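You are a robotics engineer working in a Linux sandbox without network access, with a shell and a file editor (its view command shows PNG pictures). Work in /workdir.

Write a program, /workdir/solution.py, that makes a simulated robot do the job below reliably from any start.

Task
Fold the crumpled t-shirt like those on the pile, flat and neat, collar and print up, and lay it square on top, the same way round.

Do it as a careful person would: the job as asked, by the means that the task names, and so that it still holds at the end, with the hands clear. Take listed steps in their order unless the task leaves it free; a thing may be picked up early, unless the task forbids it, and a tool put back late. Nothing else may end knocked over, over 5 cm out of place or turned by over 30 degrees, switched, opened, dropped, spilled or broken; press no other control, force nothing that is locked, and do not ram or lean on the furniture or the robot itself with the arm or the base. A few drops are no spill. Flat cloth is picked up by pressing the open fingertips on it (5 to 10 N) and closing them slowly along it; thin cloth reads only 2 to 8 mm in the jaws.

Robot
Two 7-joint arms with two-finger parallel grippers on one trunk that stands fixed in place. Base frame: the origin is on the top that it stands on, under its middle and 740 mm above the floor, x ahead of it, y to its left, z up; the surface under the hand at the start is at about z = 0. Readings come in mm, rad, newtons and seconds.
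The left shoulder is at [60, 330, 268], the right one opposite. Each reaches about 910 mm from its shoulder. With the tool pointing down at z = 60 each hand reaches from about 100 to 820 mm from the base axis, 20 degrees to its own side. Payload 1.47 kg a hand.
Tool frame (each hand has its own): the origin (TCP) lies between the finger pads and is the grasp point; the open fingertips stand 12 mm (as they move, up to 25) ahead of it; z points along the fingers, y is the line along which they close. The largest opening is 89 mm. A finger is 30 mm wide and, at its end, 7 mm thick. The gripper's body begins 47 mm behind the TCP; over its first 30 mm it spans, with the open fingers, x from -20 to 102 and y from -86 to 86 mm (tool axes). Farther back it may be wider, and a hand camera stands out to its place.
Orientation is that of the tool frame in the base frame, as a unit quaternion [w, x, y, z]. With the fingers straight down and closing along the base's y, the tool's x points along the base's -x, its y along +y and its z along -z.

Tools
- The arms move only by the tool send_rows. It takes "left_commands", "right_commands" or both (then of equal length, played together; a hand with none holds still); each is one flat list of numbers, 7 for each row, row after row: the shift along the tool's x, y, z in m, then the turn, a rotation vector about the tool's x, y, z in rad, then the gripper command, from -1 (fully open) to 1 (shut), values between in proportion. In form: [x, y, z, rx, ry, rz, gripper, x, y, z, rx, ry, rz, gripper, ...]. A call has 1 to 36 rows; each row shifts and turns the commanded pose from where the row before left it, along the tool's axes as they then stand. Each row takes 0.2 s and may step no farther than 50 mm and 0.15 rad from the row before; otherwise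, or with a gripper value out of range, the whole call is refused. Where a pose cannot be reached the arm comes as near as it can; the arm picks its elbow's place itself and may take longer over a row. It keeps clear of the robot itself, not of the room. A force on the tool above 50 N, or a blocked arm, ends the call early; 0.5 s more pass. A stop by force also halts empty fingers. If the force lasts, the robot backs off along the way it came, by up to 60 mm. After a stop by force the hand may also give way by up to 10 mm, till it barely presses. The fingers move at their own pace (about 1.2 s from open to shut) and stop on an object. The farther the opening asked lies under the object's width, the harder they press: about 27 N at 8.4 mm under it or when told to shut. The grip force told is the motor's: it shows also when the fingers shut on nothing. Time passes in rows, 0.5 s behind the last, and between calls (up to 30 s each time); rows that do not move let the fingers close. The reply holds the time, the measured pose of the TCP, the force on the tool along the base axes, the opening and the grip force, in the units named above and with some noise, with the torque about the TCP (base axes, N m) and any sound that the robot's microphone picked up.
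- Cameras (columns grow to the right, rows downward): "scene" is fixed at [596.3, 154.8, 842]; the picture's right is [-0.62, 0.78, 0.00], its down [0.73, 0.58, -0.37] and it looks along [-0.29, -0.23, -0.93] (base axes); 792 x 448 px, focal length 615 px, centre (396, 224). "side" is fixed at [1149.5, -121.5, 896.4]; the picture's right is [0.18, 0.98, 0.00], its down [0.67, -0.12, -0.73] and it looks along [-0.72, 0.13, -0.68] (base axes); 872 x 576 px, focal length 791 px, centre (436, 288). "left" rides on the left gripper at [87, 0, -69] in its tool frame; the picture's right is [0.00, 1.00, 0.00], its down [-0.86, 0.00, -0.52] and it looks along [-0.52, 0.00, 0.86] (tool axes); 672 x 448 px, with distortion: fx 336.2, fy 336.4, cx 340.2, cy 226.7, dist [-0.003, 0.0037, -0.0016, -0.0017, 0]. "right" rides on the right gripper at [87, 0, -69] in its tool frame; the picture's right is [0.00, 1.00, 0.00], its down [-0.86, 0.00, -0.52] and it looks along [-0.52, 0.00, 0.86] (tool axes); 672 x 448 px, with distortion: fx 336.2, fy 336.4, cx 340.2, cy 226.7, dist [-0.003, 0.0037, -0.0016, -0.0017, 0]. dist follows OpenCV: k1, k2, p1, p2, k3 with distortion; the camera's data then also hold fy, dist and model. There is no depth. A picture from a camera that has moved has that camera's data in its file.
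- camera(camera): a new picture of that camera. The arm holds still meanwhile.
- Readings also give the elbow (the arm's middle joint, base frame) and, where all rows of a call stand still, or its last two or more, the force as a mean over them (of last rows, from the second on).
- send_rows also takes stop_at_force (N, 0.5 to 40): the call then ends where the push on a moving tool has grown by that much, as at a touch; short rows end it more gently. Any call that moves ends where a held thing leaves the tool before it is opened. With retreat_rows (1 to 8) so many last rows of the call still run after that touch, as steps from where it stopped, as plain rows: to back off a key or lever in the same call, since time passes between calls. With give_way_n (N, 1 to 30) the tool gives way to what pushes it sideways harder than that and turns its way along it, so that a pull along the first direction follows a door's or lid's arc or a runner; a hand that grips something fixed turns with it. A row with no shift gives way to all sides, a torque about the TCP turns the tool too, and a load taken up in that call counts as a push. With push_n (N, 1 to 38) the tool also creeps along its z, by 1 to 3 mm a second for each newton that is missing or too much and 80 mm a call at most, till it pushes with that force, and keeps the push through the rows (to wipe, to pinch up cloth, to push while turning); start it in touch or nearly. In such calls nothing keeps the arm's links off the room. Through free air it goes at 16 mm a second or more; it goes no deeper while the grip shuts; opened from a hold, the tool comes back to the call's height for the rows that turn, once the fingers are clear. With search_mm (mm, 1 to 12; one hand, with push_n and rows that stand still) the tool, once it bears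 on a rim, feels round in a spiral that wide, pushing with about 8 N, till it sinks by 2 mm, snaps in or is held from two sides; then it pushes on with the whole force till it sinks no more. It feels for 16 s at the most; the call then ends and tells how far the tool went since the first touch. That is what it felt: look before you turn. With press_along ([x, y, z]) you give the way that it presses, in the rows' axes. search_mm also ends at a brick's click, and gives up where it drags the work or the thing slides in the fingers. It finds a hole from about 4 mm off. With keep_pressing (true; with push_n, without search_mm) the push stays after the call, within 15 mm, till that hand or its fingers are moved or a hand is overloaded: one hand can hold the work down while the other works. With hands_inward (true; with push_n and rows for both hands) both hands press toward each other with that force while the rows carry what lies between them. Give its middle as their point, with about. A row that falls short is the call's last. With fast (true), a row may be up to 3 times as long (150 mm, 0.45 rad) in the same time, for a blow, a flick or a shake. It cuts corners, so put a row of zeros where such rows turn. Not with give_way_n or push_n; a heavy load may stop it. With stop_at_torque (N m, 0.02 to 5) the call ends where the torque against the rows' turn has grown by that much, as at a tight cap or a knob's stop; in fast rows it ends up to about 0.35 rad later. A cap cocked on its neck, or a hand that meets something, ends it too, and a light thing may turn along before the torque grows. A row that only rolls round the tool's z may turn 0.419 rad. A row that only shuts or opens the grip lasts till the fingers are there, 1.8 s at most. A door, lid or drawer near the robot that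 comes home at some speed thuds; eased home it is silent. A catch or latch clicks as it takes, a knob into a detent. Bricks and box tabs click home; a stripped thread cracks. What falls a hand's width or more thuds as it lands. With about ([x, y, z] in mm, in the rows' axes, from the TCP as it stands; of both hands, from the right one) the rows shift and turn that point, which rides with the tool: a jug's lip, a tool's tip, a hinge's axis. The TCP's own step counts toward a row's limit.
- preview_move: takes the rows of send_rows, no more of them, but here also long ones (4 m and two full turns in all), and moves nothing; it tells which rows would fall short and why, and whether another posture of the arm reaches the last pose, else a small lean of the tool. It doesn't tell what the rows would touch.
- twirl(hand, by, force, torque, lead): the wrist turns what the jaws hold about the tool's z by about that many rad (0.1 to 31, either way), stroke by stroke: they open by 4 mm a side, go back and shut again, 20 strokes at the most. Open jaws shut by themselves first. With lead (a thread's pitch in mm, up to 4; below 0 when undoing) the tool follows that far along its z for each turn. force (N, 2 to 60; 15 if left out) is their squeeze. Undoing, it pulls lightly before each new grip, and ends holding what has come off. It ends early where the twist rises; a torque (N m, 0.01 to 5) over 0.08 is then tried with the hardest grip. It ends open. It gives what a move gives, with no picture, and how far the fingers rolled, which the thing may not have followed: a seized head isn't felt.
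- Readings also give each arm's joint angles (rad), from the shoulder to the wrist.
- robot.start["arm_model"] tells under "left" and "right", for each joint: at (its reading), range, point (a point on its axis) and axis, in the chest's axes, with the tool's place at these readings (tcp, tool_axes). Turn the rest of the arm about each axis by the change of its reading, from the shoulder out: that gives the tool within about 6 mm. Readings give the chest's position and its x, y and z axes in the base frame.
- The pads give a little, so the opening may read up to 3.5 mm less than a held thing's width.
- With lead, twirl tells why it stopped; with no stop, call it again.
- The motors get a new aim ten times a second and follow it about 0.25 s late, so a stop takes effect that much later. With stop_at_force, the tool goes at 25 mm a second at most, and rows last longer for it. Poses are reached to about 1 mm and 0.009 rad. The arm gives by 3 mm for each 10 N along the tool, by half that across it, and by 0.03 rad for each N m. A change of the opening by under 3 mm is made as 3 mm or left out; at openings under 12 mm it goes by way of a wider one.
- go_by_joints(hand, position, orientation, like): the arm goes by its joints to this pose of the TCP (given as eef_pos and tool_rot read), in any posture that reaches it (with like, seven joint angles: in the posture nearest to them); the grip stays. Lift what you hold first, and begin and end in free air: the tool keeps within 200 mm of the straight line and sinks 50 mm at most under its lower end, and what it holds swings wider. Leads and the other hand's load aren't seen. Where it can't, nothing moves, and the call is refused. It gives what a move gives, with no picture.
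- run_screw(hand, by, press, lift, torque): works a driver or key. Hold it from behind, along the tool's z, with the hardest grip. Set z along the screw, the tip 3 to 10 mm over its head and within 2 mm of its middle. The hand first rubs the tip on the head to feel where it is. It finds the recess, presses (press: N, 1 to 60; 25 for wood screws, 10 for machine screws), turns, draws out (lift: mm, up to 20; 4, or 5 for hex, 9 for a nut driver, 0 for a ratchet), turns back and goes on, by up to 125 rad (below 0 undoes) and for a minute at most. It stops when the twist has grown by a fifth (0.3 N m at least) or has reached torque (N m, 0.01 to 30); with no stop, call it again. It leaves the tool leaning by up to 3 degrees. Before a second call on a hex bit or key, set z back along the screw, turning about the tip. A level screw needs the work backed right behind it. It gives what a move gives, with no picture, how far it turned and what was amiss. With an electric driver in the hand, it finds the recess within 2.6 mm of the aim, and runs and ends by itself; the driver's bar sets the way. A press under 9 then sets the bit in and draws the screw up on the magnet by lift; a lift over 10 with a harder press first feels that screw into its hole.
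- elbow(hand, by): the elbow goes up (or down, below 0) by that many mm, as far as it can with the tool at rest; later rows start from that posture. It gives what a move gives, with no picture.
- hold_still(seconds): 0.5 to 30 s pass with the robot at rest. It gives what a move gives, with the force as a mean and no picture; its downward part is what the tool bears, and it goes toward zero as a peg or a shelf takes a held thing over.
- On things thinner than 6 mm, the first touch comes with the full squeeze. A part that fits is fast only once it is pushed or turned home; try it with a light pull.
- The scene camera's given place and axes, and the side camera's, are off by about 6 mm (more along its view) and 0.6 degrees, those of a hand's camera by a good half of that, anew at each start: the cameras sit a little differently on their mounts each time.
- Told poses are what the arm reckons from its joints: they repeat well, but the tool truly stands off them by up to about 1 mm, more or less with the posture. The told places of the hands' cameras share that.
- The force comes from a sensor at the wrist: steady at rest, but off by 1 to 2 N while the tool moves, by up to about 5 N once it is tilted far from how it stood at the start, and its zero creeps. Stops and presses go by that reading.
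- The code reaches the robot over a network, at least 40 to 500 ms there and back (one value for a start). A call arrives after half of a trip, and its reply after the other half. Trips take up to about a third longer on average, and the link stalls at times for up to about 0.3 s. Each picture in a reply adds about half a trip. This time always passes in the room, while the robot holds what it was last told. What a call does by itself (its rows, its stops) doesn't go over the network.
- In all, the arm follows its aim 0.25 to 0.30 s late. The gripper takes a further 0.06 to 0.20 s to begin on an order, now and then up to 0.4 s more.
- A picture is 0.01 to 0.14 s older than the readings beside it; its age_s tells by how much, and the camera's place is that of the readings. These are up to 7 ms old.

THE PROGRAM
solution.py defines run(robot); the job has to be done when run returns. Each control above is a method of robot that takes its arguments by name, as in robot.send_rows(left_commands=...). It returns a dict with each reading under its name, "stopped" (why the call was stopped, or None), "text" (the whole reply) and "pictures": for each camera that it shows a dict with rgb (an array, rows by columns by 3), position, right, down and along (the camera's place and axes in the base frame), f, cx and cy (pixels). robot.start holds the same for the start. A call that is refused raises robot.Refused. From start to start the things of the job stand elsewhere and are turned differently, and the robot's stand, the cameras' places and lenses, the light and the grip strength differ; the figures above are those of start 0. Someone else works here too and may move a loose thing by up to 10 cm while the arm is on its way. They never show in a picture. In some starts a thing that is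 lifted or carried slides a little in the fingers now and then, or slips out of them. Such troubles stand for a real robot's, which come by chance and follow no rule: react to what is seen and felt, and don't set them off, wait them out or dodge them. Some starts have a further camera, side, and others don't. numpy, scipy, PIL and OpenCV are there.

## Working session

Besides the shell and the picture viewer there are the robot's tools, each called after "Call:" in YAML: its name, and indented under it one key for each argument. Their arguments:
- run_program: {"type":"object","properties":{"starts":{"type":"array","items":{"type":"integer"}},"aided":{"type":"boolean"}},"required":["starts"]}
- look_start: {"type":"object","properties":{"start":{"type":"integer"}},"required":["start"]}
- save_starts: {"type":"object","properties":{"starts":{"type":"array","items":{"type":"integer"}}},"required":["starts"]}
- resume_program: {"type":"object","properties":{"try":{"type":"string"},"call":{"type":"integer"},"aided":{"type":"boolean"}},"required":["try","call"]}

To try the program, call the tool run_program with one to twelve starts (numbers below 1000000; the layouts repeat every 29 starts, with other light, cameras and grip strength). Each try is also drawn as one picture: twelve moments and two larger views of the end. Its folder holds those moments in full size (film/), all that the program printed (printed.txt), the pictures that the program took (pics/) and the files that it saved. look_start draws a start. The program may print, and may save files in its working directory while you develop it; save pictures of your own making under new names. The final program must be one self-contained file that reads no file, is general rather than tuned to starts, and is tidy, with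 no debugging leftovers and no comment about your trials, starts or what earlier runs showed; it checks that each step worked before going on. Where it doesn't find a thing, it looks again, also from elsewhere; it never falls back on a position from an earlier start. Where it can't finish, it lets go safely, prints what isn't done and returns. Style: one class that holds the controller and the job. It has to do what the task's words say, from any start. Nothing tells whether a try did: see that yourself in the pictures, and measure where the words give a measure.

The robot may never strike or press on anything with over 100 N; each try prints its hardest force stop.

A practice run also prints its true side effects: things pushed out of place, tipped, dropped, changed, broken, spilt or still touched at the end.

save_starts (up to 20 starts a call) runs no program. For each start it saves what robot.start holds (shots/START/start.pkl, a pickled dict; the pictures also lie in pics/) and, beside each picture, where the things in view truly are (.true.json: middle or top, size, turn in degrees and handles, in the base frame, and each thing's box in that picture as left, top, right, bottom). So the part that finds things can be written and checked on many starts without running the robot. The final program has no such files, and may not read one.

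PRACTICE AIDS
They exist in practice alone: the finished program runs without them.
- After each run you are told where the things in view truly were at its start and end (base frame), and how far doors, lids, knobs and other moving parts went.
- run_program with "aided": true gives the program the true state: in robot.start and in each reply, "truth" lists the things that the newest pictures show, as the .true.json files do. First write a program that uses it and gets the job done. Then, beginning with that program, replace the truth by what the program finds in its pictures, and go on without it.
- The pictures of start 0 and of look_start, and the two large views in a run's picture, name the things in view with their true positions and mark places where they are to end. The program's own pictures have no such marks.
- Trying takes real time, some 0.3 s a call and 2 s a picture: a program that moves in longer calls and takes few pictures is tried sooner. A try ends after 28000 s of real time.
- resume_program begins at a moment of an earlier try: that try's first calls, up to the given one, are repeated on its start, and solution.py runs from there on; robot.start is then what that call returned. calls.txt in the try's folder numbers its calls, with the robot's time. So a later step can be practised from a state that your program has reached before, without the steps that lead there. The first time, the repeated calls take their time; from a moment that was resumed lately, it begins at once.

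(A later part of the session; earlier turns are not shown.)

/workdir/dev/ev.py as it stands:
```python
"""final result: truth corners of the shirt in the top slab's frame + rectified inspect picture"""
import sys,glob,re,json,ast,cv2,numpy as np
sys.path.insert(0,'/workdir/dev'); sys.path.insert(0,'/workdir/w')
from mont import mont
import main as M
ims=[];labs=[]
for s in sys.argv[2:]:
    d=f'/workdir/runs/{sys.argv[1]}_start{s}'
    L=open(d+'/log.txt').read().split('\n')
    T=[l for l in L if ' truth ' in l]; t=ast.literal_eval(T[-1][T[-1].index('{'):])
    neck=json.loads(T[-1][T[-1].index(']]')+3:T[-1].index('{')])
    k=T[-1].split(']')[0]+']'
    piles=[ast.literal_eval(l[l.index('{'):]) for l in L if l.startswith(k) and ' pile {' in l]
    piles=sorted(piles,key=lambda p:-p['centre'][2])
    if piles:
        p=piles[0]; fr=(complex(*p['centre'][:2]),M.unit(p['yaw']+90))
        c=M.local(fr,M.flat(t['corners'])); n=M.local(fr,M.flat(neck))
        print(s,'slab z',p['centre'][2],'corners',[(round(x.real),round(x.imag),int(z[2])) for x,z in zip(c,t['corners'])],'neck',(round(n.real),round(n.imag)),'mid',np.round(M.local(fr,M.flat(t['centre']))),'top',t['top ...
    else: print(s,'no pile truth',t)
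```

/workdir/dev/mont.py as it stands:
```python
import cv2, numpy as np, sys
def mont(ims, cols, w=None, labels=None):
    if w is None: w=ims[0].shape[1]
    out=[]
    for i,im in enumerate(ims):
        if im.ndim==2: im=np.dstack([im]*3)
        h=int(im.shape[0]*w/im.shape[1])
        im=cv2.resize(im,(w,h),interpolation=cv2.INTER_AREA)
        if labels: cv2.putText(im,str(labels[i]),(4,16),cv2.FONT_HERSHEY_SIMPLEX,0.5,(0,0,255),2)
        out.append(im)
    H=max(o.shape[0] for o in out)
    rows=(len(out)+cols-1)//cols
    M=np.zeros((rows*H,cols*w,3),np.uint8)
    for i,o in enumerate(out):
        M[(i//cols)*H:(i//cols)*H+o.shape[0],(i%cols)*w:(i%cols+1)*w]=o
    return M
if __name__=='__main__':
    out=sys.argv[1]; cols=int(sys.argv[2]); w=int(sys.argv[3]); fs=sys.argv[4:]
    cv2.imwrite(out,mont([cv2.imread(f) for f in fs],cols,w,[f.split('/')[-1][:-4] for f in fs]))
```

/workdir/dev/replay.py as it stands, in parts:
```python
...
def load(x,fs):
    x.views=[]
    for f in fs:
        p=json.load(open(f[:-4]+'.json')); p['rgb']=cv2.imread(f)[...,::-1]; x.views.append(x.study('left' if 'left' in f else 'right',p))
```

```bash
cd /workdir/w; sed -n 690,860p main_v5.py; cat /workdir/dev/replay.py; cat /tmp/h.py; cat mk.sh; ls /workdir /workdir/tries 2>/dev/null | head -80
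```

```text
        else:
            raise RuntimeError("the shirt is not in sight")
        middle = places.flat[inside.argmax()]
        self.look(middle)
        hand, place, ridge = self.lobe(self.outline(middle, 360, height=12))
        self.move({other(hand): [self.waiting(other(hand))]}, slack=80)
        self.pinch({hand: place}, ridge, thickness=20)
        return hand

    def lobe(self, points):
        """The hand, the place and the ridge for the point that is farthest from the cloth's broad parts."""
        cells = np.round([(points.real - points.real.min()) / 3, (points.imag - points.imag.min()) / 3]).astype(int) + 1
        mask = np.zeros(cells.max(1) + 2, bool)
        mask[tuple(cells)] = True
        inside = 3 * ndimage.distance_transform_edt(ndimage.binary_fill_holes(mask))
        out, nearest = ndimage.distance_transform_edt(inside < min(45, inside.max()), return_indices=True)
        efforts = np.array([self.effort({h: points}, 0) + 15 * (h == "left") for h in HANDS])
        k = np.argmax(3 * out[tuple(cells)] - 0.5 * efforts.min(0) - 0.3 * excess(self.trespass(points) + 15))
        way = flat(cells[:, k] - nearest[:, cells[0, k], cells[1, k]])
        return (HANDS[efforts[:, k].argmin()], *self.end(points[abs(points - points[k]) < 75], way or 1))

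    def take_end(self, free, near, way):
        """Pinch the end that trails along way, with the hand that holds the shirt out of the way."""
        holder = other(free)
        for moved in (False, True):
            self.look(near, [free], 370)
            near, ridge = self.end(self.outline(near, 300), way)
            if moved or abs(near - flat(self.tip(holder))) > 230:
                break
            self.move({holder: [self.nook(holder, near - 340 * way, 140, near)]}, slack=200)
        self.pinch({free: near}, ridge)

    def take_lowest(self, holder):
        """Let the shirt hang from one hand, trail its lowest tip on the table and take that with the other."""
        free = other(holder)
        path = self.moments({holder: 0j}, 1, [(-30, 800), (180, 590), (400, 350)])
        cloth = [(place + side, weight) for place, weight in ((-30, 1), (70, 1), (180, 0.3), (330, 0.05)) for side in (80j, -80j)]
        _, frame = self.plan(cloth, path, {holder: 400, free: 20})
        here = self.state(holder)
        way = [self.upright(holder, world(frame, places[holder]), z) for places, z in path]
        self.move({free: [self.waiting(free)],
                   holder: [stance(flat(here), max(here[2], z), here[3]) for z in (60, 380)] + way[:1]}, rest=3, slack=60)
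        self.move({holder: way[1:]}, slack=60)
        self.take_end(free, world(frame, 60), -frame[1])

    def spread(self):
        """Raise both holds, draw them apart and tell how far they go."""
        half = 0.5j * np.clip(norm(self.tip("left") - self.tip("right")) - 20, 250, 560)
        self.move({h: [self.state(h) * [1, 1, 0, 1, 0, 0] + stance(0j, max(self.tip(h)[2], 180), 0),
                       self.upright(h, self.middle + side, 560)] for h, side in zip(HANDS, (half, -half))}, slack=60)
        return self.stretch(730, 3.0)

    def take_sleeve(self, free, span):
        """Drape the sleeve that hangs below a diagonal hold, and take it with the hand that had the hem's corner."""
        hang = 435 if span > 590 else 540
        path = [(-70, hang + 70), (170, hang - 170)]
        sites = []
        for side in (0.5j, -0.5j):
            holds = {"left": side * span, "right": -side * span}
            tip = 0.4 * holds[free]
            cloth = [(tip + 20 + 50j, 1), (tip + 20 - 50j, 1), (tip - 80, 1), (-tip, 0.05), (-210 + tip, 0.1), (-210 - tip, 0.1)]
            sites.append((*self.plan(cloth, self.moments(holds, -1, path), {free: tip, other(free): -200 - 1.5 * tip}), holds, tip))
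        _, frame, holds, tip = min(sites, key=lambda site: site[0])
        self.drape(frame, holds, -1, path, span - 12)
        tip = world(frame, tip)
        self.move({h: [self.nook(h, world(frame, 0.6 * place - 220), 120, None if h == free else tip)]
                   for h, place in holds.items()}, slack=80)
        self.release([free], opening=60)
        self.take_end(free, tip, frame[1])

    def hem_corners(self, frame, reach=420.0):
        """The tips of the cloth to either side of a frame that points outward from the hem, as local places."""
        points = local(frame, self.outline(frame[0], reach))
        return [self.extreme(points, 1 + side) for side in (1j, -1j)]

    def flat_hem(self, frame):
        """The frame on the hem that lies straight about here, pointing outward, and its corners in it."""
        left, right = self.hem_corners(frame)
        turn, half = unit(azimuth(left - right) - 90), abs(left - right) / 2
        hem = world(frame, (left + right) / 2), frame[1] * turn
        distance, _, rough = self.border(hem, -70, 1, 70, np.linspace(-150, 150, 7))
        if not SIDE - 35 < half < SIDE + 25 or abs(azimuth(turn)) > 35 or abs(distance - 85) > 25 or rough > 16:
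            raise RuntimeError("the hem doesn't lie flat")
        return hem, (1j * half, -1j * half)

    def take_corners(self, hem, corners, order):
        """Pinch the side seams just inside the corners of the hem; order tells which hand takes which."""
        places = {}
        for h, corner, side in zip(order, corners, (1j, -1j)):
            start = corner - P["hem_in"] - 60 * side
            places[h] = world(hem, start + side * (min(self.edge(hem, start, side, 60), 85) - P["hem_side"]))
        self.pinch(places, azimuth(hem[1]) + 90)

    def take_hem(self, span):
        """Drape the hem of the shirt that hangs from its sleeves, and if it lies flat, take both its corners."""
        path = [(-60, 575), (180, 335)]
        cloth = [(place, weight) for side in (1j, -1j) for place, weight in (
            (10 + SIDE * side, 1), (-30 + SIDE * side, 1), (-90 + SIDE * side, 0.2), (0, 0.5), (-230 + 150 * side, 0.03), (-300, 0.02))]
        sites = []
        for side in (1j, -1j):
            holds = {"left": side * span / 2, "right": -side * span / 2}
            then = {"left": side * 210 - 30, "right": -side * 210 - 30}
            sites.append((*self.plan(cloth, self.moments(holds, -1, path), then), holds))
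        _, frame, holds = min(sites, key=lambda site: site[0])
        self.drape(frame, holds, -1, path, span - 12)
        self.move({h: [self.nook(h, world(frame, 0.5 * place - 245), 120)] for h, place in holds.items()}, slack=80)
        self.release(HANDS, opening=60)
        self.look(world(frame, -40))
        self.take_corners(*self.flat_hem(frame), HANDS if holds["left"].imag > 0 else HANDS[::-1])

    def open_out(self):
        """Go from tip to tip until the hands hold the two corners of the hem.

        Below a sleeve hangs the far corner of the hem, below these two the other sleeve, and below both sleeves the
        hem. How far the hands can be drawn apart tells which two tips they hold."""
        holder = next((h for h in HANDS if self.holds(h)), None) or self.take_lobe()
        self.take_lowest(holder)
        for count in range(4):
            span = self.spread()
            if span < 570:
                holder = other(holder)
            elif span < 655 + 15 * count:
                return self.take_hem(span)
            self.take_sleeve(other(holder), span)
        raise RuntimeError("the sleeves don't come to hand")

    def change_hands(self):
        """Set the corners of the hem down one behind the other, and take each with the other hand."""
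        path = [(-250, 690), (-230, 270), (-30, 70)]
        cloth = [(line + side, weight) for line, weight in ((30, 1), (-60, 0.3)) for side in (190j, -190j)] + [(-250, 0.03)]
        sites = []
        for side in (180j, -180j):
            holds = {"left": side, "right": -side}
            sites.append((*self.plan(cloth, self.moments(holds, 1, path + [(0, 20)]), {"left": -side, "right": side}), holds))
        _, frame, holds = min(sites, key=lambda site: site[0])
        self.drape(frame, holds, 1, path, 360, floor=0)
        self.release(HANDS, 25 * frame[1])
        self.look(frame[0])
        corners = self.hem_corners(frame, 300)
        if max(abs(corner - 20 - side) for corner, side in zip(corners, (195j, -195j))) > 80:
            raise RuntimeError("the corners of the hem don't lie where they were set down")
        self.take_corners(frame, corners, HANDS[::-1] if holds["left"].imag > 0 else HANDS)

    def share(self, frame, ends):
        """Give two local places to the hands, whichever way is easier."""
        return min((dict(zip(HANDS, order)) for order in (ends, ends[::-1])),
                   key=lambda holds: self.effort({h: world(frame, place) for h, place in holds.items()}, 0))

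    def lay_out(self):
        """Lay the shirt out from its hem with the print up; the hem's end is let down in pleats."""
        hang, end = COLLAR - HEM - 25, FOLD - 50 - P["run"]
        path = [(end - COLLAR + 5, hang + 35), (end + 25, hang - 200), (end + 125, hang - 295), (end + 230, hang - 400)]
        holds = {"left": end + 215j, "right": end - 215j}
        cloth = [(place, weight) for side in (1j, -1j) for place, weight in (
            (SHOULDER + 150 * side, 0.02), (50 + 270 * side, 0.02), (20 + 90 * side, 0.3), (FOLD + 80 * side, 0.5),
            (FOLD + SIDE * side, 1), (end + SIDE * side, 0.3))]
        _, frame = self.plan(cloth, self.moments(holds, -1, path + [(0, 30)]), {"left": FOLD + 210j, "right": FOLD - 210j})
        for changed in (False, True):
            span = self.spread()
            if not 360 < span < 510:
                raise RuntimeError("the hands don't hold the hem")
            self.drape(frame, holds, -1, path[:-1], span - 10, gaze=48)
            self.view()
            prints = [found for found in self.prints(frame[0], 190, 6) if abs(found[0] - self.pile[0]) > 60]
            if prints or changed:
                break
            self.change_hands()
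        if not prints or abs(azimuth(prints[0][1] / frame[1])) > 25:
            raise RuntimeError("the shirt doesn't come to lie with its print up")
        self.carry([(world(frame, end - offset), self.pair()[1], span - 15, z, 0j) for offset, z in (path[-1], (0, 32))], slack=60)
        self.release(HANDS, opening=50)
import sys,glob,re,json,pickle,cv2,numpy as np
sys.path.insert(0,'/workdir/w'); import main as M
from main import *
class Rb: pass
def views_of(d):
    """list of (call number, stage, [pictures]) for the program's views"""
    vs=sorted(glob.glob(d+'/v*.jpg')); calls=[l for l in open(d+'/calls.txt')]
    pics=sorted(glob.glob(d+'/pics/*_left.png')+glob.glob(d+'/pics/*_right.png'))[2:]
    groups=[]
    for f in pics:
        n=int(f.split('/')[-1][:3])
        if groups and groups[-1][-1][0]==n-1 and f.endswith('right.png') and groups[-1][-1][1].endswith('left.png'): groups[-1].append((n,f))
        else: groups.append([(n,f)])
    assert len(groups)==len(vs),(d,len(groups),len(vs))
    return [(int(v.split('/')[-1][1:4]),v.split('/')[-1][5:-4],[f for _,f in g]) for v,g in zip(vs,groups)]
def folder(pile=None,brink=None):
    x=ShirtFolder.__new__(ShirtFolder); x.white={}; x.pile=pile; x.brink=brink; x.now={h+'_elbow':[0,0,0] for h in HANDS}
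    x.state=lambda h:np.zeros(6); x.body=lambda *a:(np.full((1,23,3),5000.),np.ones(23))
    return x
def load(x,fs):
    x.views=[]
    for f in fs:
        p=json.load(open(f[:-4]+'.json')); p['rgb']=cv2.imread(f)[...,::-1]; x.views.append(x.study('left' if 'left' in f else 'right',p))
import glob,re,json,sys,numpy as np
N=['H0','H1','S2','S3','N']
for f in sorted(glob.glob(f'runs/{sys.argv[1]}_*/log.txt'),key=lambda f:int(f.split('start')[1].split('/')[0])):
    if len(sys.argv)>2 and f.split('start')[1].split('/')[0] not in sys.argv[2:]: continue
    L=open(f).read().split('\n'); print(f); tips={}; w={}; T=None; stage=''
    for i,l in enumerate(L):
        m=re.findall(r'\|(\w) \[(-?\d+), (-?\d+), (-?\d+).*?\] w=([\d.]+)',l)
        for h,x,y,z,ww in m: tips[h]=np.array([int(x),int(y),int(z)]); w[h]=float(ww)
        if ' truth ' in l:
            c=json.loads(l[l.index('[['):l.index(']]')+2]); n=json.loads(l[l.index(']]')+3:l.index('{')]); T=np.array(c+[n])
        def near(p,flat=False):
            d=np.linalg.norm((T-p)[:,:2 if flat else 3],axis=1); k=np.argsort(d); return f'{N[k[0]]}:{d[k[0]]:.0f}/{N[k[1]]}:{d[k[1]]:.0f}'
        head=l.split(' w=')[0]
        if '=====' in l: stage=l.split()[-1]
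        if 'PINCH' in l and stage not in ('halve','tuck','stack'):
            print('  ',head,'pinch',*[f"{h} {x},{y} {near(np.array([int(x),int(y),0]))}" for h,x,y in re.findall(r"'(\w)': \((-?\d+), (-?\d+)\)",l.split('}')[0])])
        if 'SIDE' in l and 'hang' in l and stage not in ('halve','tuck','stack'): print('  ',head,'  HANG',*[f'{h} {near(tips[h])} w={w[h]}' for h in 'lr'],'span %.0f'%np.linalg.norm(tips['l']-tips['r']),'z',*T[:,2])
        if 'FAILED' in l and 'FAILED' not in ''.join(L[i-3:i]) or '====' in l and 'lay_out' not in l and 'survey' not in l: print('  ',l[:110])
        if 'PRINTS' in l and stage in ('lay_out','change_hands'): print('  ',head,l[l.index('PRINTS'):][:100])
#!/bin/bash
cd /workdir/w; ./build.sh
echo "$@" | tr ' ' '\n' | OMP_NUM_THREADS=1 OPENBLAS_NUM_THREADS=1 xargs -P 2 -I{} sh -c 'python3 mock.py ../solution.py {} 2>&1 | grep -v "^variant" | tr "\n" " " | cut -c1-700; echo'
/workdir:
dev
pics
runs
shots
solution.py
start0
w
```

```bash
cd /workdir/w; cat mock.py; cat /workdir/dev/show.py; python3 -c "
import json
L=json.load(open('/workdir/dev/layouts.json'))
for k,v in (L.items() if isinstance(L,dict) else enumerate(L)): print(k,v)
"
```

```text
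"""Kinematic robot + single-layer PBD cloth, for logic tests only."""
import sys, os, json, pickle, numpy as np, cv2
from scipy.spatial.transform import Rotation as Rot
exec(open('/workdir/dev/kin.py').read())
H=('left','right')
os.environ['MOCK']='1'
OUT=np.array([(238,0),(238,400),(288,380),(365,510),(200,625),(143,647),(72,685),(0,665)],float)
def inside(poly,P): return np.array([cv2.pointPolygonTest(poly.astype(np.float32),(float(p[0]),float(p[1])),True) for p in P])
class Cloth:
    def __init__(s,c,rng):
        poly=np.vstack([OUT,(OUT*[-1,1])[-2::-1]]); s.poly=poly
        xs=np.r_[-365,-322,-280,np.linspace(-238,238,15),280,322,365]; ys=np.linspace(0,685,20); s.xs,s.ys=xs,ys
        G=np.stack(np.meshgrid(xs,ys,indexing='ij'),-1); d=inside(poly,G.reshape(-1,2)).reshape(G.shape[:2]); ok=d>-14
        idx=-np.ones(ok.shape,int); idx[ok]=np.arange(ok.sum()); s.uv=G[ok]; s.idx=idx
        s.groups=[]
        for (di,dj,k) in ((1,0,1),(0,1,1),(1,1,.5),(1,-1,.5),(2,0,.03),(0,2,.03)):
            E={}
            for i in range(len(xs)):
                for j in range(len(ys)):
                    a,b=i+di,j+dj
                    if 0<=a<len(xs) and 0<=b<len(ys) and ok[i,j] and ok[a,b]: E.setdefault(((i//max(di,1)) if di else (j//dj))%2,[]).append((idx[i,j],idx[a,b]))
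            for e in E.values():
                e=np.array(e); s.groups.append((e[:,0],e[:,1],np.linalg.norm(s.uv[e[:,0]]-s.uv[e[:,1]],axis=1),k))
        T=[]
        for i in range(len(xs)-1):
            for j in range(len(ys)-1):
                q=[v for v in (idx[i,j],idx[i+1,j],idx[i+1,j+1],idx[i,j+1]) if v>=0]
                if len(q)>=3: T.append(q[:3])
                if len(q)==4: T.append([q[0],q[2],q[3]])
        s.T=np.array(T)
        u=s.uv-[0,320]; a=rng.uniform(0,6.28); R=np.array([[np.cos(a),-np.sin(a)],[np.sin(a),np.cos(a)]])
        tri=lambda x,p: np.abs((x+p/2)%(2*p)-p)-p/2
        f=np.c_[tri(u[:,0]+rng.uniform(-80,80),170),tri(u[:,1]+rng.uniform(-80,80),190)]
        s.x=np.c_[f@R.T+c,2+rng.uniform(0.3,1,len(u))*np.maximum(0,100-0.8*np.linalg.norm(f,axis=1))]; s.v=s.x*0; s.pins={}; s.quiet=99
        near=lambda p:int(np.argmin(np.linalg.norm(s.uv-p,axis=1)))
        s.marks=[near(p) for p in ((238,0),(-238,0),(-365,510),(365,510),(0,665))]
    def at(s,u,v):
        i=np.searchsorted(s.xs,u)-1; j=np.searchsorted(s.ys,v)-1; a=(u-s.xs[i])/(s.xs[i+1]-s.xs[i]); b=(v-s.ys[j])/(s.ys[j+1]-s.ys[j]); X=lambda p,q:s.x[s.idx[i+p,j+q]]
        return (1-a)*(1-b)*X(0,0)+a*(1-b)*X(1,0)+(1-a)*b*X(0,1)+a*b*X(1,1)
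    def step(s,dt,tips,floor):
        if not s.pins and s.quiet>12: return
        x0=s.x.copy(); s.v[:,2]-=9810*dt*0.35; s.v*=0.85; x=s.x+s.v*dt
        f=floor(x0); f=np.where(x0[:,2]<f-45,-1e4,f)
        for it in range(5):
            for h,(ii,off,geo) in s.pins.items():
                d=x-tips[h]; n=np.linalg.norm(d,axis=1)+1e-9; x=tips[h]+d*np.minimum(1,geo/n)[:,None]
            for a,b,l,k in s.groups:
                d=x[b]-x[a]; n=np.sqrt((d*d).sum(1))+1e-9; c=d*(k*0.5*(1-l/n))[:,None]; x[a]+=c; x[b]-=c
                for h,(ii,off,geo) in s.pins.items(): x[ii]=tips[h]+off
            pen=f+2-x[:,2]; m=pen>0; x[m,2]=f[m]+2
            t=x[m,:2]-x0[m,:2]; n=np.linalg.norm(t,axis=1)+1e-9; x[m,:2]-=t*np.minimum(1,1.5*np.minimum(pen[m],3)/n)[:,None]
        s.v=(x-x0)/dt; s.x=x; s.quiet=0 if s.pins else s.quiet+1
class Refused(Exception): pass
class Robot:
    Refused=Refused
    def __init__(s,n,seed=0):
        st=pickle.load(open(f'/workdir/shots/{n}/start.pkl','rb')); s.st=st; s.L=json.load(open('/workdir/dev/layouts.json'))[str(n%29)]
        s.arm={h:Arm(st,h) for h in H}; s.q={h:np.array(st[h+'_joint angles']) for h in H}; s.w={h:89. for h in H}; s.t=0; s.n=0; s.short=[]
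        s.cloth=Cloth(np.array(s.L['heap']),np.random.default_rng(seed+n))
        a=np.radians(90 if s.L['ang']==0 else 45 if s.L['ang']==45 else 0); s.u=np.array([np.cos(a),np.sin(a)]); s.v=np.array([s.u[1],-s.u[0]])
        a=np.radians(s.L['yaw']); s.pu=np.array([np.cos(a),np.sin(a)]); s.pv=np.array([s.pu[1],-s.pu[0]]); s.pc=np.array(s.L['pile'],float)
        s.start=dict(st); s.start.update(s.read()); pass
        s.start['pictures']={c:s.render(c) for c in st['pictures']}
    def floor(s,x):
        d=x[:,:2]-s.pc; m=np.minimum(143-np.abs(d@s.pu),186-np.abs(d@s.pv))
        return np.where(x[:,:2]@s.v>s.L['edge'],-740,np.clip(m+20,0,20)*2)
    def pose(s,h): x,X,_,_=s.arm[h].fk(s.q[h]); return x,Rot.from_matrix(X)
    def tip(s,h): x,R=s.pose(h); return x+R.apply([0,0,24])
    def tension(s):
        p=s.cloth.pins
        if len(p)<2: return 0
        return max(0,np.linalg.norm(s.tip('left')-s.tip('right'))-np.linalg.norm(s.cloth.uv[p['left'][0][0]]-s.cloth.uv[p['right'][0][0]])+5)*0.15
    def read(s,stopped=None,text=''):
        r=dict(stopped=stopped,text=text,clock=round(s.t,1),pictures={})
        for h in H:
            x,R=s.pose(h); q=R.as_quat(); d=s.tip(H[h=='left'])-s.tip(h)
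            r.update({h+'_eef_pos':x.round(1).tolist(),h+'_tool_rot':[q[3],*q[:3]],h+'_ft_force':(s.tension()*d/np.linalg.norm(d)).round(1).tolist(),h+'_width':3. if h in s.cloth.pins else round(s.w[h],1),h+'_gripper_force':0,h+'_joint angles':s.q[h].tolist(),h+'_elbow':s.arm[h].fk(s.q[h])[2][3].tolist()})
        return r
    def truth(s):
        x=s.cloth.x[s.cloth.marks]
        return [dict(name='blue work t-shirt',centre=s.cloth.x.mean(0).tolist(),own_corners=x[:4].tolist(),neck=x[4].tolist(),lies_open=0),dict(name='folded blue t-shirt',centre=[*s.pc,29],yaw=s.L['yaw'])]
    def advance(s,old,n=5):
        new={h:s.tip(h) for h in H}
        for k in range(1,n+1): s.cloth.step(0.04,{h:old[h]+(new[h]-old[h])*k/n for h in H},s.floor)
        s.t+=0.04*n
    def setgrip(s,h,g):
        w=44.5*(1-g); c=s.cloth
        if w<1 and s.w[h]>=1:
            t=s.tip(h); d=np.linalg.norm(c.x-t,axis=1); ii=np.argsort(d); ii=ii[d[ii]<max(d.min()+4,22)]
            if getattr(s,'single',True):
                k=ii[np.argmax(np.linalg.norm(c.uv[ii]-[0,330],axis=1))]; ii=np.r_[k,ii[(np.linalg.norm(c.uv[ii]-c.uv[k],axis=1)<45)&(ii!=k)]]
            if d.min()<34: c.pins[h]=(ii,(c.x[ii]-t)*0.8,np.min([np.linalg.norm(c.uv-c.uv[i],axis=1) for i in ii],0)+d[ii].max()); c.quiet=0
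        if w>8: c.pins.pop(h,None)
        s.w[h]=w
    def send_rows(s,left_commands=None,right_commands=None,stop_at_force=None,push_n=None,fast=False,dry=False,**kw):
        C={h:np.array(c).reshape(-1,7) for h,c in zip(H,(left_commands,right_commands)) if c is not None}; N={len(c) for c in C.values()}; m=3 if fast else 1
        if len(N)!=1 or not 1<=max(N)<=36: raise Refused('rows %s'%N)
        for c in C.values():
            if not dry and (np.linalg.norm(c[:,:3],axis=1).max()>0.05*m or np.linalg.norm(c[:,3:6],axis=1).max()>0.15*m) or np.abs(c[:,6]).max()>1 or not np.isfinite(c).all(): raise Refused('step')
        if stop_at_force:
            C={h:np.repeat(c*([.2]*6+[1]),5,0) for h,c in C.items()}; N={5*max(N)}
        P={h:s.pose(h) for h in C}; text=''; stopped=None; T0=s.tension(); q0=dict(s.q)
        if push_n:
            for h in C:
                t=s.tip(h); P[h]=(P[h][0]+[0,0,max(s.floor(t[None])[0]+3-t[2],-60)],P[h][1])
        for k in range(max(N)):
            old={h:s.tip(h) for h in H}
            for h,c in C.items():
                x,R=P[h]; P[h]=(x+R.apply(c[k,:3]*1000),R*Rot.from_rotvec(c[k,3:6]))
                s.q[h],e=s.arm[h].ik(*P[h],s.q[h]+0.2*(s.arm[h].seed(P[h][0])-s.q[h])*[1,0,1,0,0,0,0],iters=30,margin=0.0)
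                if e>0.02: text+=f'{h} hand out of reach row {k} {e:.2f} {s.q[h].round(2)}\n'
                if dry: continue
                s.setgrip(h,c[k,6]); t=s.tip(h)
                d=t[:2]-s.pc; a,b=d@s.pu,d@s.pv
                if t[2]<25 and h=='left' and s.w[h] in (89.,) + tuple(w for w in [s.w[h]] if 15<w<17) and abs(b)<100 and 100<abs(a)<158: s.pc=s.pc+s.pu*(a-np.sign(a)*158)
                if t[2]+12*(s.w[h]>80)<s.floor(t[None])[0]-6: stopped='force'; text+='hit'
            if text and not dry: s.short.append(text)
            if dry:
                if text: break
                continue
            s.advance(old,5)
            if s.tension()-T0>(stop_at_force or 50): stopped='force'
            if text or stopped: break
        if dry: s.q=q0; return dict(text=text or 'every row is in reach',stopped=None)
        s.advance({h:s.tip(h) for h in H},12); s.n+=1
        return s.read(stopped,text)
    def preview_move(s,**kw): return s.send_rows(dry=True,**kw)
    def go_by_joints(s,hand,position,orientation,like=None):
        w,x,y,z=orientation; q,e=s.arm[hand].ik(np.array(position),Rot.from_quat([x,y,z,w]),like if like is not None else s.q[hand],iters=150)
        if e>0.02: raise Refused('cannot reach')
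        old={h:s.tip(h) for h in H}; s.q[hand]=q; s.advance(old,75); s.n+=1; return s.read()
    def hold_still(s,seconds): s.advance({h:s.tip(h) for h in H},int(seconds*25)); s.n+=1; return s.read()
    def render(s,c):
        if c not in s.st['pictures']: raise Refused('no camera')
        p=dict(s.st['pictures'][c]); p.pop('dist',None)
        if c in H:
            x,R=s.pose(c); p.update(position=x+R.apply([87,0,-69]),right=R.apply([0,1,0]),down=R.apply([-.857,0,-.515]),along=R.apply([-.515,0,.857]))
        M=np.array([p['right'],p['down'],p['along']]); o=np.array(p['position']); h,w=p['rgb'].shape[:2]
        U,V=np.meshgrid(np.arange(w),np.arange(h)); D=np.dstack([(U-p['cx'])/p['f'],(V-p['cy'])/p.get('fy',p['f']),np.ones((h,w))])@M
        hit=lambda z:(o+D*((z-o[2])/np.minimum(D[...,2:],-1e-3)))[...,:2]
        im=np.full((h,w,3),(120,117,120),np.uint8); g=hit(0); im[(g@s.v<s.L['edge'])&(g@s.v>s.L['edge']-850)&(np.abs(g@s.u)<1200)]=(215,212,205)
        for z in (2,20,40):
            g=hit(z)-s.pc; a,b=g@s.pu,g@s.pv; im[(np.abs(a)<137)&(np.abs(b-3)<175)]=(55,80,125) if z==40 else (35,50,80)
        im[(np.abs(a)<80)&(np.abs(b-8)<18)]=(225,225,225); im[(np.abs(a)<92)&(np.abs(b-41)<6)]=(220,130,70)
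        cl=s.cloth; Y=(cl.x-o)@M.T; px=np.c_[Y[:,0]/Y[:,2]*p['f']+p['cx'],Y[:,1]/Y[:,2]*p.get('fy',p['f'])+p['cy']]
        X=cl.x[cl.T]; n=np.cross(X[:,1]-X[:,0],X[:,2]-X[:,0]); front=(n*(o-X[:,0])).sum(1)>0; uv=cl.uv[cl.T].mean(1)
        for i in np.argsort(X[:,:,2].mean(1)-np.abs(uv[:,0])*0.01+uv[:,1]*0.01):
            if Y[cl.T[i],2].min()<30: continue
            col=(55,80,125)
            cv2.fillConvexPoly(im,(px[cl.T[i]]*8).astype(np.int32),col,cv2.LINE_AA,3)
        for v0,v1,col in ((478,512,(225,225,225)),(454,466,(220,130,70))):
            for u0 in range(-85,85,17):
                Q=np.array([cl.at(*q) for q in ((u0,v0),(u0+17,v0),(u0+17,v1),(u0,v1))]); Z=(Q-o)@M.T
                if Z[:,2].min()>30 and np.cross(Q[1]-Q[0],Q[3]-Q[0])@(o-Q[0])>0:
                    cv2.fillConvexPoly(im,(np.c_[Z[:,0]/Z[:,2]*p['f']+p['cx'],Z[:,1]/Z[:,2]*p.get('fy',p['f'])+p['cy']]*8).astype(np.int32),col,cv2.LINE_AA,3)
        if c in H:
            for sg in (-1,1):
                k=s.w[c]/89; cv2.fillConvexPoly(im,np.array([(340+sg*145*k,284),(340+sg*(145*k+35),284),(340+sg*(200*k+120),448),(340+sg*190*k,448),(340+sg*130*k,345)],np.int32),(35,33,30))
        p['rgb']=im; return p
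    def camera(s,camera):
        p=s.render(camera); s.n+=1; cv2.imwrite(f'pics/{s.n:03d}_{camera}.png',p['rgb'][...,::-1]); s.t+=0.2
        return dict(pictures={camera:p},stopped=None,text='')
if __name__=='__main__':
    src=open(sys.argv[1]).read()
    for n in sys.argv[2:]:
        d=f'/workdir/w/mock/{n}'; os.system(f'rm -rf {d}; mkdir -p {d}/pics'); os.chdir(d)
        r=Robot(int(n)); g={'__name__':'solution'}; exec(compile(src,sys.argv[1],'exec'),g); g['run'](r)
        d=r.cloth.x[:,:2]-r.pc; a,b=d@r.pu,d@r.pv
        print('==',n,'t=%.0f'%r.t,'u %.0f..%.0f v %.0f..%.0f'%(a.min(),a.max(),b.min(),b.max()),'short',r.short[:3],flush=True)
import sys,re,glob,cv2,os
sys.path.insert(0,'/workdir/dev')
from mont import mont
# show.py out cols width kind(v|s|b) filter runs...
out,cols,w,kind,flt=sys.argv[1],int(sys.argv[2]),int(sys.argv[3]),sys.argv[4],sys.argv[5]
ims=[];labs=[]
for run in sys.argv[6:]:
    d=f'/workdir/runs/{run}'; items=[]
    tags=[(int(l[1:l.index(']')]),l.split('SIDE ')[1].strip()) for l in open(d+'/log.txt') if ' SIDE ' in l]
    fs=sorted(glob.glob(d+'/pics/*_side.png'))[-len(tags):] if tags else []
    if kind in 'sb': items+=[(k,t,f) for (k,t),f in zip(tags,fs)]
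    if kind in 'vb': items+=[(int(os.path.basename(f)[1:4]),'v '+os.path.basename(f)[5:-4],f) for f in glob.glob(d+'/v*.jpg')]
    for k,t,f in sorted(items):
        if re.search(flt,t):
            im=cv2.imread(f); ims.append(cv2.resize(im,(700,int(700*im.shape[0]/im.shape[1])))); labs.append(f"{run.split('start')[1]}:{k} {t}")
cv2.imwrite(out,mont(ims,cols,w,labs))
0 {'ang': 0, 'edge': 744.0, 'pile': [494.0, 420.0], 'yaw': 92.0, 'heap': [550.0, 38.0]}
1 {'ang': 45, 'edge': 350.0, 'pile': [483.0, 410.0], 'yaw': 35.0, 'heap': [224.0, 40.0]}
2 {'ang': 45, 'edge': 602.0, 'pile': [717.0, 341.0], 'yaw': 56.0, 'heap': [558.0, -30.0]}
3 {'ang': 45, 'edge': 552.0, 'pile': [699.0, 350.0], 'yaw': 28.0, 'heap': [491.0, 13.0]}
4 {'ang': 45, 'edge': 494.0, 'pile': [600.0, 359.0], 'yaw': 49.0, 'heap': [417.0, -45.0]}
5 {'ang': 45, 'edge': 546.0, 'pile': [603.0, 247.0], 'yaw': 42.0, 'heap': [479.0, -3.0]}
6 {'ang': 45, 'edge': 450.0, 'pile': [628.0, 328.0], 'yaw': 39.0, 'heap': [401.0, 161.0]}
7 {'ang': 45, 'edge': 396.0, 'pile': [573.0, 362.0], 'yaw': 46.0, 'heap': [309.0, 87.0]}
8 {'ang': 45, 'edge': 550.0, 'pile': [637.0, 283.0], 'yaw': 31.0, 'heap': [414.0, -42.0]}
9 {'ang': 45, 'edge': 546.0, 'pile': [740, 360], 'yaw': 57, 'heap': [482.0, 129.0]}
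10 {'ang': 45, 'edge': 450.0, 'pile': [578.0, 318.0], 'yaw': 61.0, 'heap': [337.0, 7.0]}
11 {'ang': 45, 'edge': 448.0, 'pile': [674.0, 444.0], 'yaw': 50.0, 'heap': [490.0, 159.0]}
12 {'ang': 45, 'edge': 398.0, 'pile': [560.0, 492.0], 'yaw': 58.0, 'heap': [372.0, 159.0]}
13 {'ang': 0, 'edge': 710.0, 'pile': [414.0, 477.0], 'yaw': 76.0, 'heap': [485.0, 84.0]}
14 {'ang': 45, 'edge': 598.0, 'pile': [668.0, 319.0], 'yaw': 42.0, 'heap': [474.0, -108.0]}
15 {'ang': 45, 'edge': 500.0, 'pile': [674.0, 364.0], 'yaw': 40.0, 'heap': [439.0, 32.0]}
16 {'ang': 45, 'edge': 500.0, 'pile': [728, 356], 'yaw': 44, 'heap': [516.0, 56.0]}
17 {'ang': 0, 'edge': 746.0, 'pile': [492.0, 332.0], 'yaw': 94.0, 'heap': [554.0, 35.0]}
18 {'ang': 90, 'edge': 446.0, 'pile': [636.0, -207.0], 'yaw': 7.0, 'heap': [178.0, -164.0]}
19 {'ang': 45, 'edge': 446.0, 'pile': [453.0, 282.0], 'yaw': 45.0, 'heap': [268.0, -35.0]}
20 {'ang': 45, 'edge': 394.0, 'pile': [416.0, 274.0], 'yaw': 48.0, 'heap': [248.0, -7.0]}
21 {'ang': 45, 'edge': 598.0, 'pile': [608.0, 197.0], 'yaw': 54.0, 'heap': [458.0, -142.0]}
22 {'ang': 45, 'edge': 448.0, 'pile': [652.0, 377.0], 'yaw': 52.0, 'heap': [431.0, 83.0]}
23 {'ang': 0, 'edge': 752.0, 'pile': [479.0, 420.0], 'yaw': 77.0, 'heap': [535.0, -49.0]}
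24 {'ang': 45, 'edge': 596.0, 'pile': [626.0, 220.0], 'yaw': 45.0, 'heap': [490.0, -72.0]}
25 {'ang': 0, 'edge': 758.0, 'pile': [493.0, 323.0], 'yaw': 81.0, 'heap': [546.0, -119.0]}
26 {'ang': 0, 'edge': 746.0, 'pile': [401.0, 357.0], 'yaw': 82.0, 'heap': [550.0, -45.0]}
27 {'ang': 45, 'edge': 548.0, 'pile': [725, 379], 'yaw': 64, 'heap': [550.0, 91.0]}
28 {'ang': 45, 'edge': 596.0, 'pile': [640, 315], 'yaw': 40, 'heap': [439.0, -20.0]}
```

```bash
cd /workdir; ls runs | grep -E "^0(1[5-9]|2)" | tr '\n' ' '; echo; grep -v "  send\|  go_b" runs/021_start7/log.txt | cut -c1-220 | head -70; for b in 016 017 018 019 020 021; do echo $b $(ls runs/${b}_*/v*take_hem.jpg runs/${b}_*/v*take_below.jpg 2>/dev/null| wc -l) $(ls runs/${b}_*/plans.pkl 2>/dev/null | wc -l); done
```

```text
015_start0 015_start10 015_start13 015_start14 015_start17 015_start19 015_start2 015_start21 015_start23 015_start5 015_start6 015_start8 016_start0 016_start13 016_start17 016_start23 016_start25 017_start0 017_start1 017_start10 017_start12 017_start14 017_start17 017_start2 017_start3 017_start4 017_start5 017_start6 017_start8 018_start0 018_start10 018_start12 018_start14 018_start17 018_start21 018_start23 018_start3 018_start4 018_start5 018_start6 018_start8 019_start0 019_start12 019_start14 019_start17 019_start21 019_start23 019_start27 019_start9 020_start0 020_start10 020_start12 020_start14 020_start17 020_start19 020_start2 020_start23 020_start27 020_start5 020_start7 020_start9 021_start1 021_start11 021_start12 021_start13 021_start14 021_start18 021_start19 021_start20 021_start27 021_start5 021_start7 021_start9 
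[0] t=0 w=0 variant 372 {'limit': 335}
[0] t=0 w=0 ===== survey
[3] t=7 w=9    truth [[385, 13, 2], [281, 69, 2], [240, -42, 1], [380, 66, 1]] [172, 145, 2] {'centre': [309.0, 87.0, 37.0], 'corners': [[163.0, 140.0, 2.0], [215.0, -36.0, 1.0], [456.0, 36.0, 11.0], [316.0, 184.0, 57.0]
[4] t=7 w=10    truth [[385, 13, 2], [281, 69, 2], [240, -42, 1], [380, 66, 1]] [172, 145, 2] {'centre': [309.0, 87.0, 37.0], 'corners': [[163.0, 140.0, 2.0], [215.0, -36.0, 1.0], [456.0, 36.0, 11.0], [316.0, 184.0, 57.0
[4] t=7 w=11    PRINTS [[(605, 324), '138.9deg']]
[4] t=7 w=11    FIND_PILE True
[4] t=7 w=14 ===== take_lobe
[6] t=12 w=18    truth [[385, 13, 2], [281, 69, 2], [240, -42, 1], [380, 66, 1]] [172, 145, 2] {'centre': [309.0, 87.0, 37.0], 'corners': [[163.0, 140.0, 2.0], [215.0, -36.0, 1.0], [456.0, 36.0, 11.0], [316.0, 184.0, 57.
[7] t=12 w=20    truth [[385, 13, 2], [281, 69, 2], [240, -42, 1], [380, 66, 1]] [172, 145, 2] {'centre': [309.0, 87.0, 37.0], 'corners': [[163.0, 140.0, 2.0], [215.0, -36.0, 1.0], [456.0, 36.0, 11.0], [316.0, 184.0, 57.
[7] t=12 w=20    END [(246, -11), 62.7]
[7] t=12 w=20    LOBE ['right', (246, -11), 62.7]
[8] t=14 w=22 PINCH {'r': (246, -11)} [62.7] {'thickness': 20}
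[10] t=25 w=193 ===== take_lowest
[10] t=25 w=193    PLAN [1.6, [(342, 162), '-102.0deg']]
[14] t=38 w=386    truth [[416, 150, 9], [325, -19, 3], [236, -243, 345], [267, 78, 1]] [216, -203, 16] {'centre': [306.0, -85.0, 82.0], 'corners': [[284.0, 119.0, 7.0], [226.0, -244.0, 347.0], [300.0, -254.0, 286.0], [4
[14] t=38 w=386    END [(399, 113), -116.8]
[14] t=38 w=386 PINCH {'l': (399, 113)} [-116.8] {}
[16] t=45 w=476 ===== take_below
[18] t=56 w=625    STRETCH 713.1
[18] t=56 w=625    PLAN [14.5, [(342, 174), '2.0deg']]
[18] t=56 w=625    PLAN [6.2, [(258, 84), '-178.0deg']]
[20] t=58 w=655    truth [[132, 437, 554], [239, 166, 286], [176, -288, 561], [216, 213, 117]] [202, -129, 249] {'centre': [207.0, 80.0, 416.0], 'corners': [[132.0, 437.0, 554.0], [166.0, -291.0, 562.0], [198.0, -289.0, 
[20] t=58 w=655 SIDE take_below hang
[21] t=60 w=688    NOOK [466.6, 240.7, 120.0, -12.4, 0.0, 0.0]
[21] t=60 w=688    NOOK [269.1, -175.6, 120.0, 36.5, 0.0, 0.0]
[26] t=68 w=789    truth [[434, 217, 64], [509, 177, 2], [254, -196, 116], [314, 220, 1]] [430, -121, 2] {'centre': [429.0, 76.0, 33.0], 'corners': [[305.0, 248.0, 12.0], [245.0, -201.0, 115.0], [423.0, -176.0, -28.0], [
[26] t=68 w=789    HEM_CORNERS [(-9, 352), (-59, -154)]
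[26] t=68 w=789    BORDER [26.6, '4.0deg', 25.6]
[26] t=68 w=789    FLAT_HEM None
[26] t=68 w=789    END [(339, 186), 5.7]
[26] t=68 w=789 PINCH {'l': (339, 186)} [5.7] {}
[28] t=75 w=892 ===== take_below
[30] t=85 w=1034    STRETCH 635.0
[30] t=85 w=1034    PLAN [14.2, [(354, 180), '4.0deg']]
[30] t=85 w=1034    PLAN [5.6, [(252, 90), '178.0deg']]
[32] t=87 w=1060    truth [[213, 327, 65], [191, -113, 78], [148, -238, 560], [163, 415, 544]] [146, 107, 446] {'centre': [186.0, 104.0, 397.0], 'corners': [[167.0, 446.0, 540.0], [140.0, -243.0, 568.0], [198.0, -214.0, 
[32] t=87 w=1060 SIDE take_below hang
[33] t=90 w=1092    NOOK [592.4, 165.1, 120.0, -17.2, 0.0, 0.0]
[33] t=90 w=1092    NOOK [431.3, -17.2, 120.0, 40.1, 0.0, 0.0]
[38] t=97 w=1217    truth [[242, 318, 3], [230, -114, 2], [377, -22, 8], [567, 178, 100]] [457, 96, 6] {'centre': [455.0, 90.0, 29.0], 'corners': [[238.0, 331.0, 5.0], [226.0, -126.0, 6.0], [508.0, -132.0, -12.0], [575.0
[38] t=97 w=1218    HEM_CORNERS [(8, 210), (8, -240)]
[38] t=97 w=1218    BORDER [98.3, '2.0deg', 5.5]
[38] t=97 w=1218    FLAT_HEM None
[38] t=97 w=1218    END [(244, 166), -1.4]
[38] t=97 w=1218 PINCH {'r': (244, 166)} [-1.4] {}
[40] t=105 w=1318 ===== take_below
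[40] t=105 w=1318 GAP 16
[42] t=114 w=1476    STRETCH 567.0
[42] t=114 w=1477    PLAN [18.2, [(342, 180), '0.0deg']]
[42] t=114 w=1477    PLAN [6.7, [(258, 78), '176.0deg']]
[44] t=116 w=1509    truth [[118, -131, 434], [212, -254, 293], [199, 108, 1], [174, 367, 549]] [245, 319, 298] {'centre': [201.0, 87.0, 374.0], 'corners': [[176.0, 375.0, 547.0], [129.0, -207.0, 559.0], [212.0, -254.0, 
[44] t=116 w=1509 SIDE take_below hang
[45] t=119 w=1548    NOOK [512.3, 202.3, 120.0, -15.8, 0.0, 0.0]
[45] t=119 w=1548    NOOK [252.5, -200.5, 120.0, 33.9, 0.0, 0.0]
[50] t=126 w=1648    truth [[265, -196, 2], [355, -218, -122], [235, 101, 1], [492, 196, 72]] [470, 293, 41] {'centre': [397.0, 38.0, 24.0], 'corners': [[399.0, 317.0, 24.0], [217.0, -210.0, 114.0], [360.0, -240.0, -48.0
[50] t=126 w=1648    HEM_CORNERS [(27, 393), (-17, -143)]
[50] t=126 w=1648    BORDER [54.3, '11.6deg', 63.5]
[50] t=126 w=1648    FLAT_HEM None
[50] t=126 w=1648    END [(247, 90), -6.1]
[50] t=126 w=1648 PINCH {'l': (247, 90)} [-6.1] {}
[52] t=133 w=1734 ===== take_below
[54] t=144 w=1946    STRETCH 605.2
[54] t=144 w=1946    PLAN [14.9, [(330, 174), '0.0deg']]
[54] t=144 w=1946    PLAN [6.5, [(258, 84), '178.0deg']]
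[56] t=146 w=1978    truth [[113, -93, 511], [168, -53, 340], [182, 390, 561], [257, -6, 77]] [211, 324, 238] {'centre': [200.0, 99.0, 402.0], 'corners': [[172.0, 430.0, 497.0], [145.0, -227.0, 572.0], [167.0, -232.0, 55
[56] t=146 w=1978 SIDE take_below hang
[57] t=149 w=2017    NOOK [598.1, 166.7, 120.0, -16.9, 0.0, 0.0]
[57] t=149 w=2017    NOOK [437.6, -15.8, 120.0, 39.8, 0.0, 0.0]
[62] t=157 w=2162    truth [[394, -48, 6], [456, -79, 1], [586, 172, 116], [268, -14, 10]] [399, 314, 33] {'centre': [472.0, 77.0, 32.0], 'corners': [[450.0, 360.0, 45.0], [270.0, -35.0, 11.0], [513.0, -116.0, 34.0], [59
[62] t=157 w=2162    HEM_CORNERS [(-31, 113), (-92, -201)]
016 0 0
017 24 12
018 12 12
019 0 0
020 13 12
021 87 12
```

```bash
cd /workdir; python3 dev/stk.py 021 "tuck hang,tuck laid,inspect end" 4 450 12 9; python3 dev/ev.py 021 12 9; python3 dev/rect.py 021 12 9; cat dev/rect.py | head -40
```

```text
12 slab z 29.0 corners [(152, -152, 42), (152, 138, 47), (-182, 115, 60), (-173, -130, 79)] neck (170, 4) mid (-17-9j) top 101.0
9 slab z 29.0 corners [(153, -148, 50), (147, 130, 57), (-177, 125, 60), (-180, -135, 69)] neck (164, -2) mid (-22-11j) top 98.0
"""rectify the last hand pictures of a run in the frame of the pile as last seen before the tuck"""
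import sys,glob,re,json,ast,cv2,numpy as np
sys.path.insert(0,'/workdir/dev'); sys.path.insert(0,'/workdir/w')
from mont import mont
import main as M
ims=[];labs=[]
for s in sys.argv[2:]:
    d=f'/workdir/runs/{sys.argv[1]}_start{s}'
    L=open(d+'/log.txt').read().split('\n')
    i=max(k for k,l in enumerate(L) if '===== tuck' in l)
    j=next(k for k in range(i,len(L)) if 'FIND_PILE' in L[k])
    if 'True' not in L[j]: j=max(k for k in range(i) if 'FIND_PILE True' in L[k])
    m=re.search(r"\((-?\d+), (-?\d+)\), '(-?[\d.]+)deg",L[j-1]); fr=(complex(int(m[1]),int(m[2])),M.unit(float(m[3])))
    for h in ('left','right'):
        f=sorted(glob.glob(d+f'/pics/*_{h}.png'))[-1]; p=json.load(open(f[:-4]+'.json')); im=cv2.imread(f)
        G=M.world(fr,M.patch(-220,290,-220,220,1.0))[::-1,::-1]
        u,v,_=M.ShirtFolder.project(p,M.solid(G,55))
        r=cv2.remap(im,u.astype('f'),v.astype('f'),cv2.INTER_CUBIC); r=np.clip((r/255.)**0.7*255*1.1,0,255).astype('uint8').copy()
        px=lambda a,b:(int(220-b),int(290-a))
        cv2.rectangle(r,px(41+186,143),px(41-186,-143),(0,255,0),1); cv2.rectangle(r,px(41+186+25,168),px(41-186-25,-168),(0,0,255),1);cv2.rectangle(r,px(41+186-25,118),px(41-186+25,-118),(0,0,255),1)
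        ims.append(r); labs.append(s+h[0])
cv2.imwrite('/tmp/b.png',mont(ims,int(__import__('os').environ.get('C',6)),330,labs))
```

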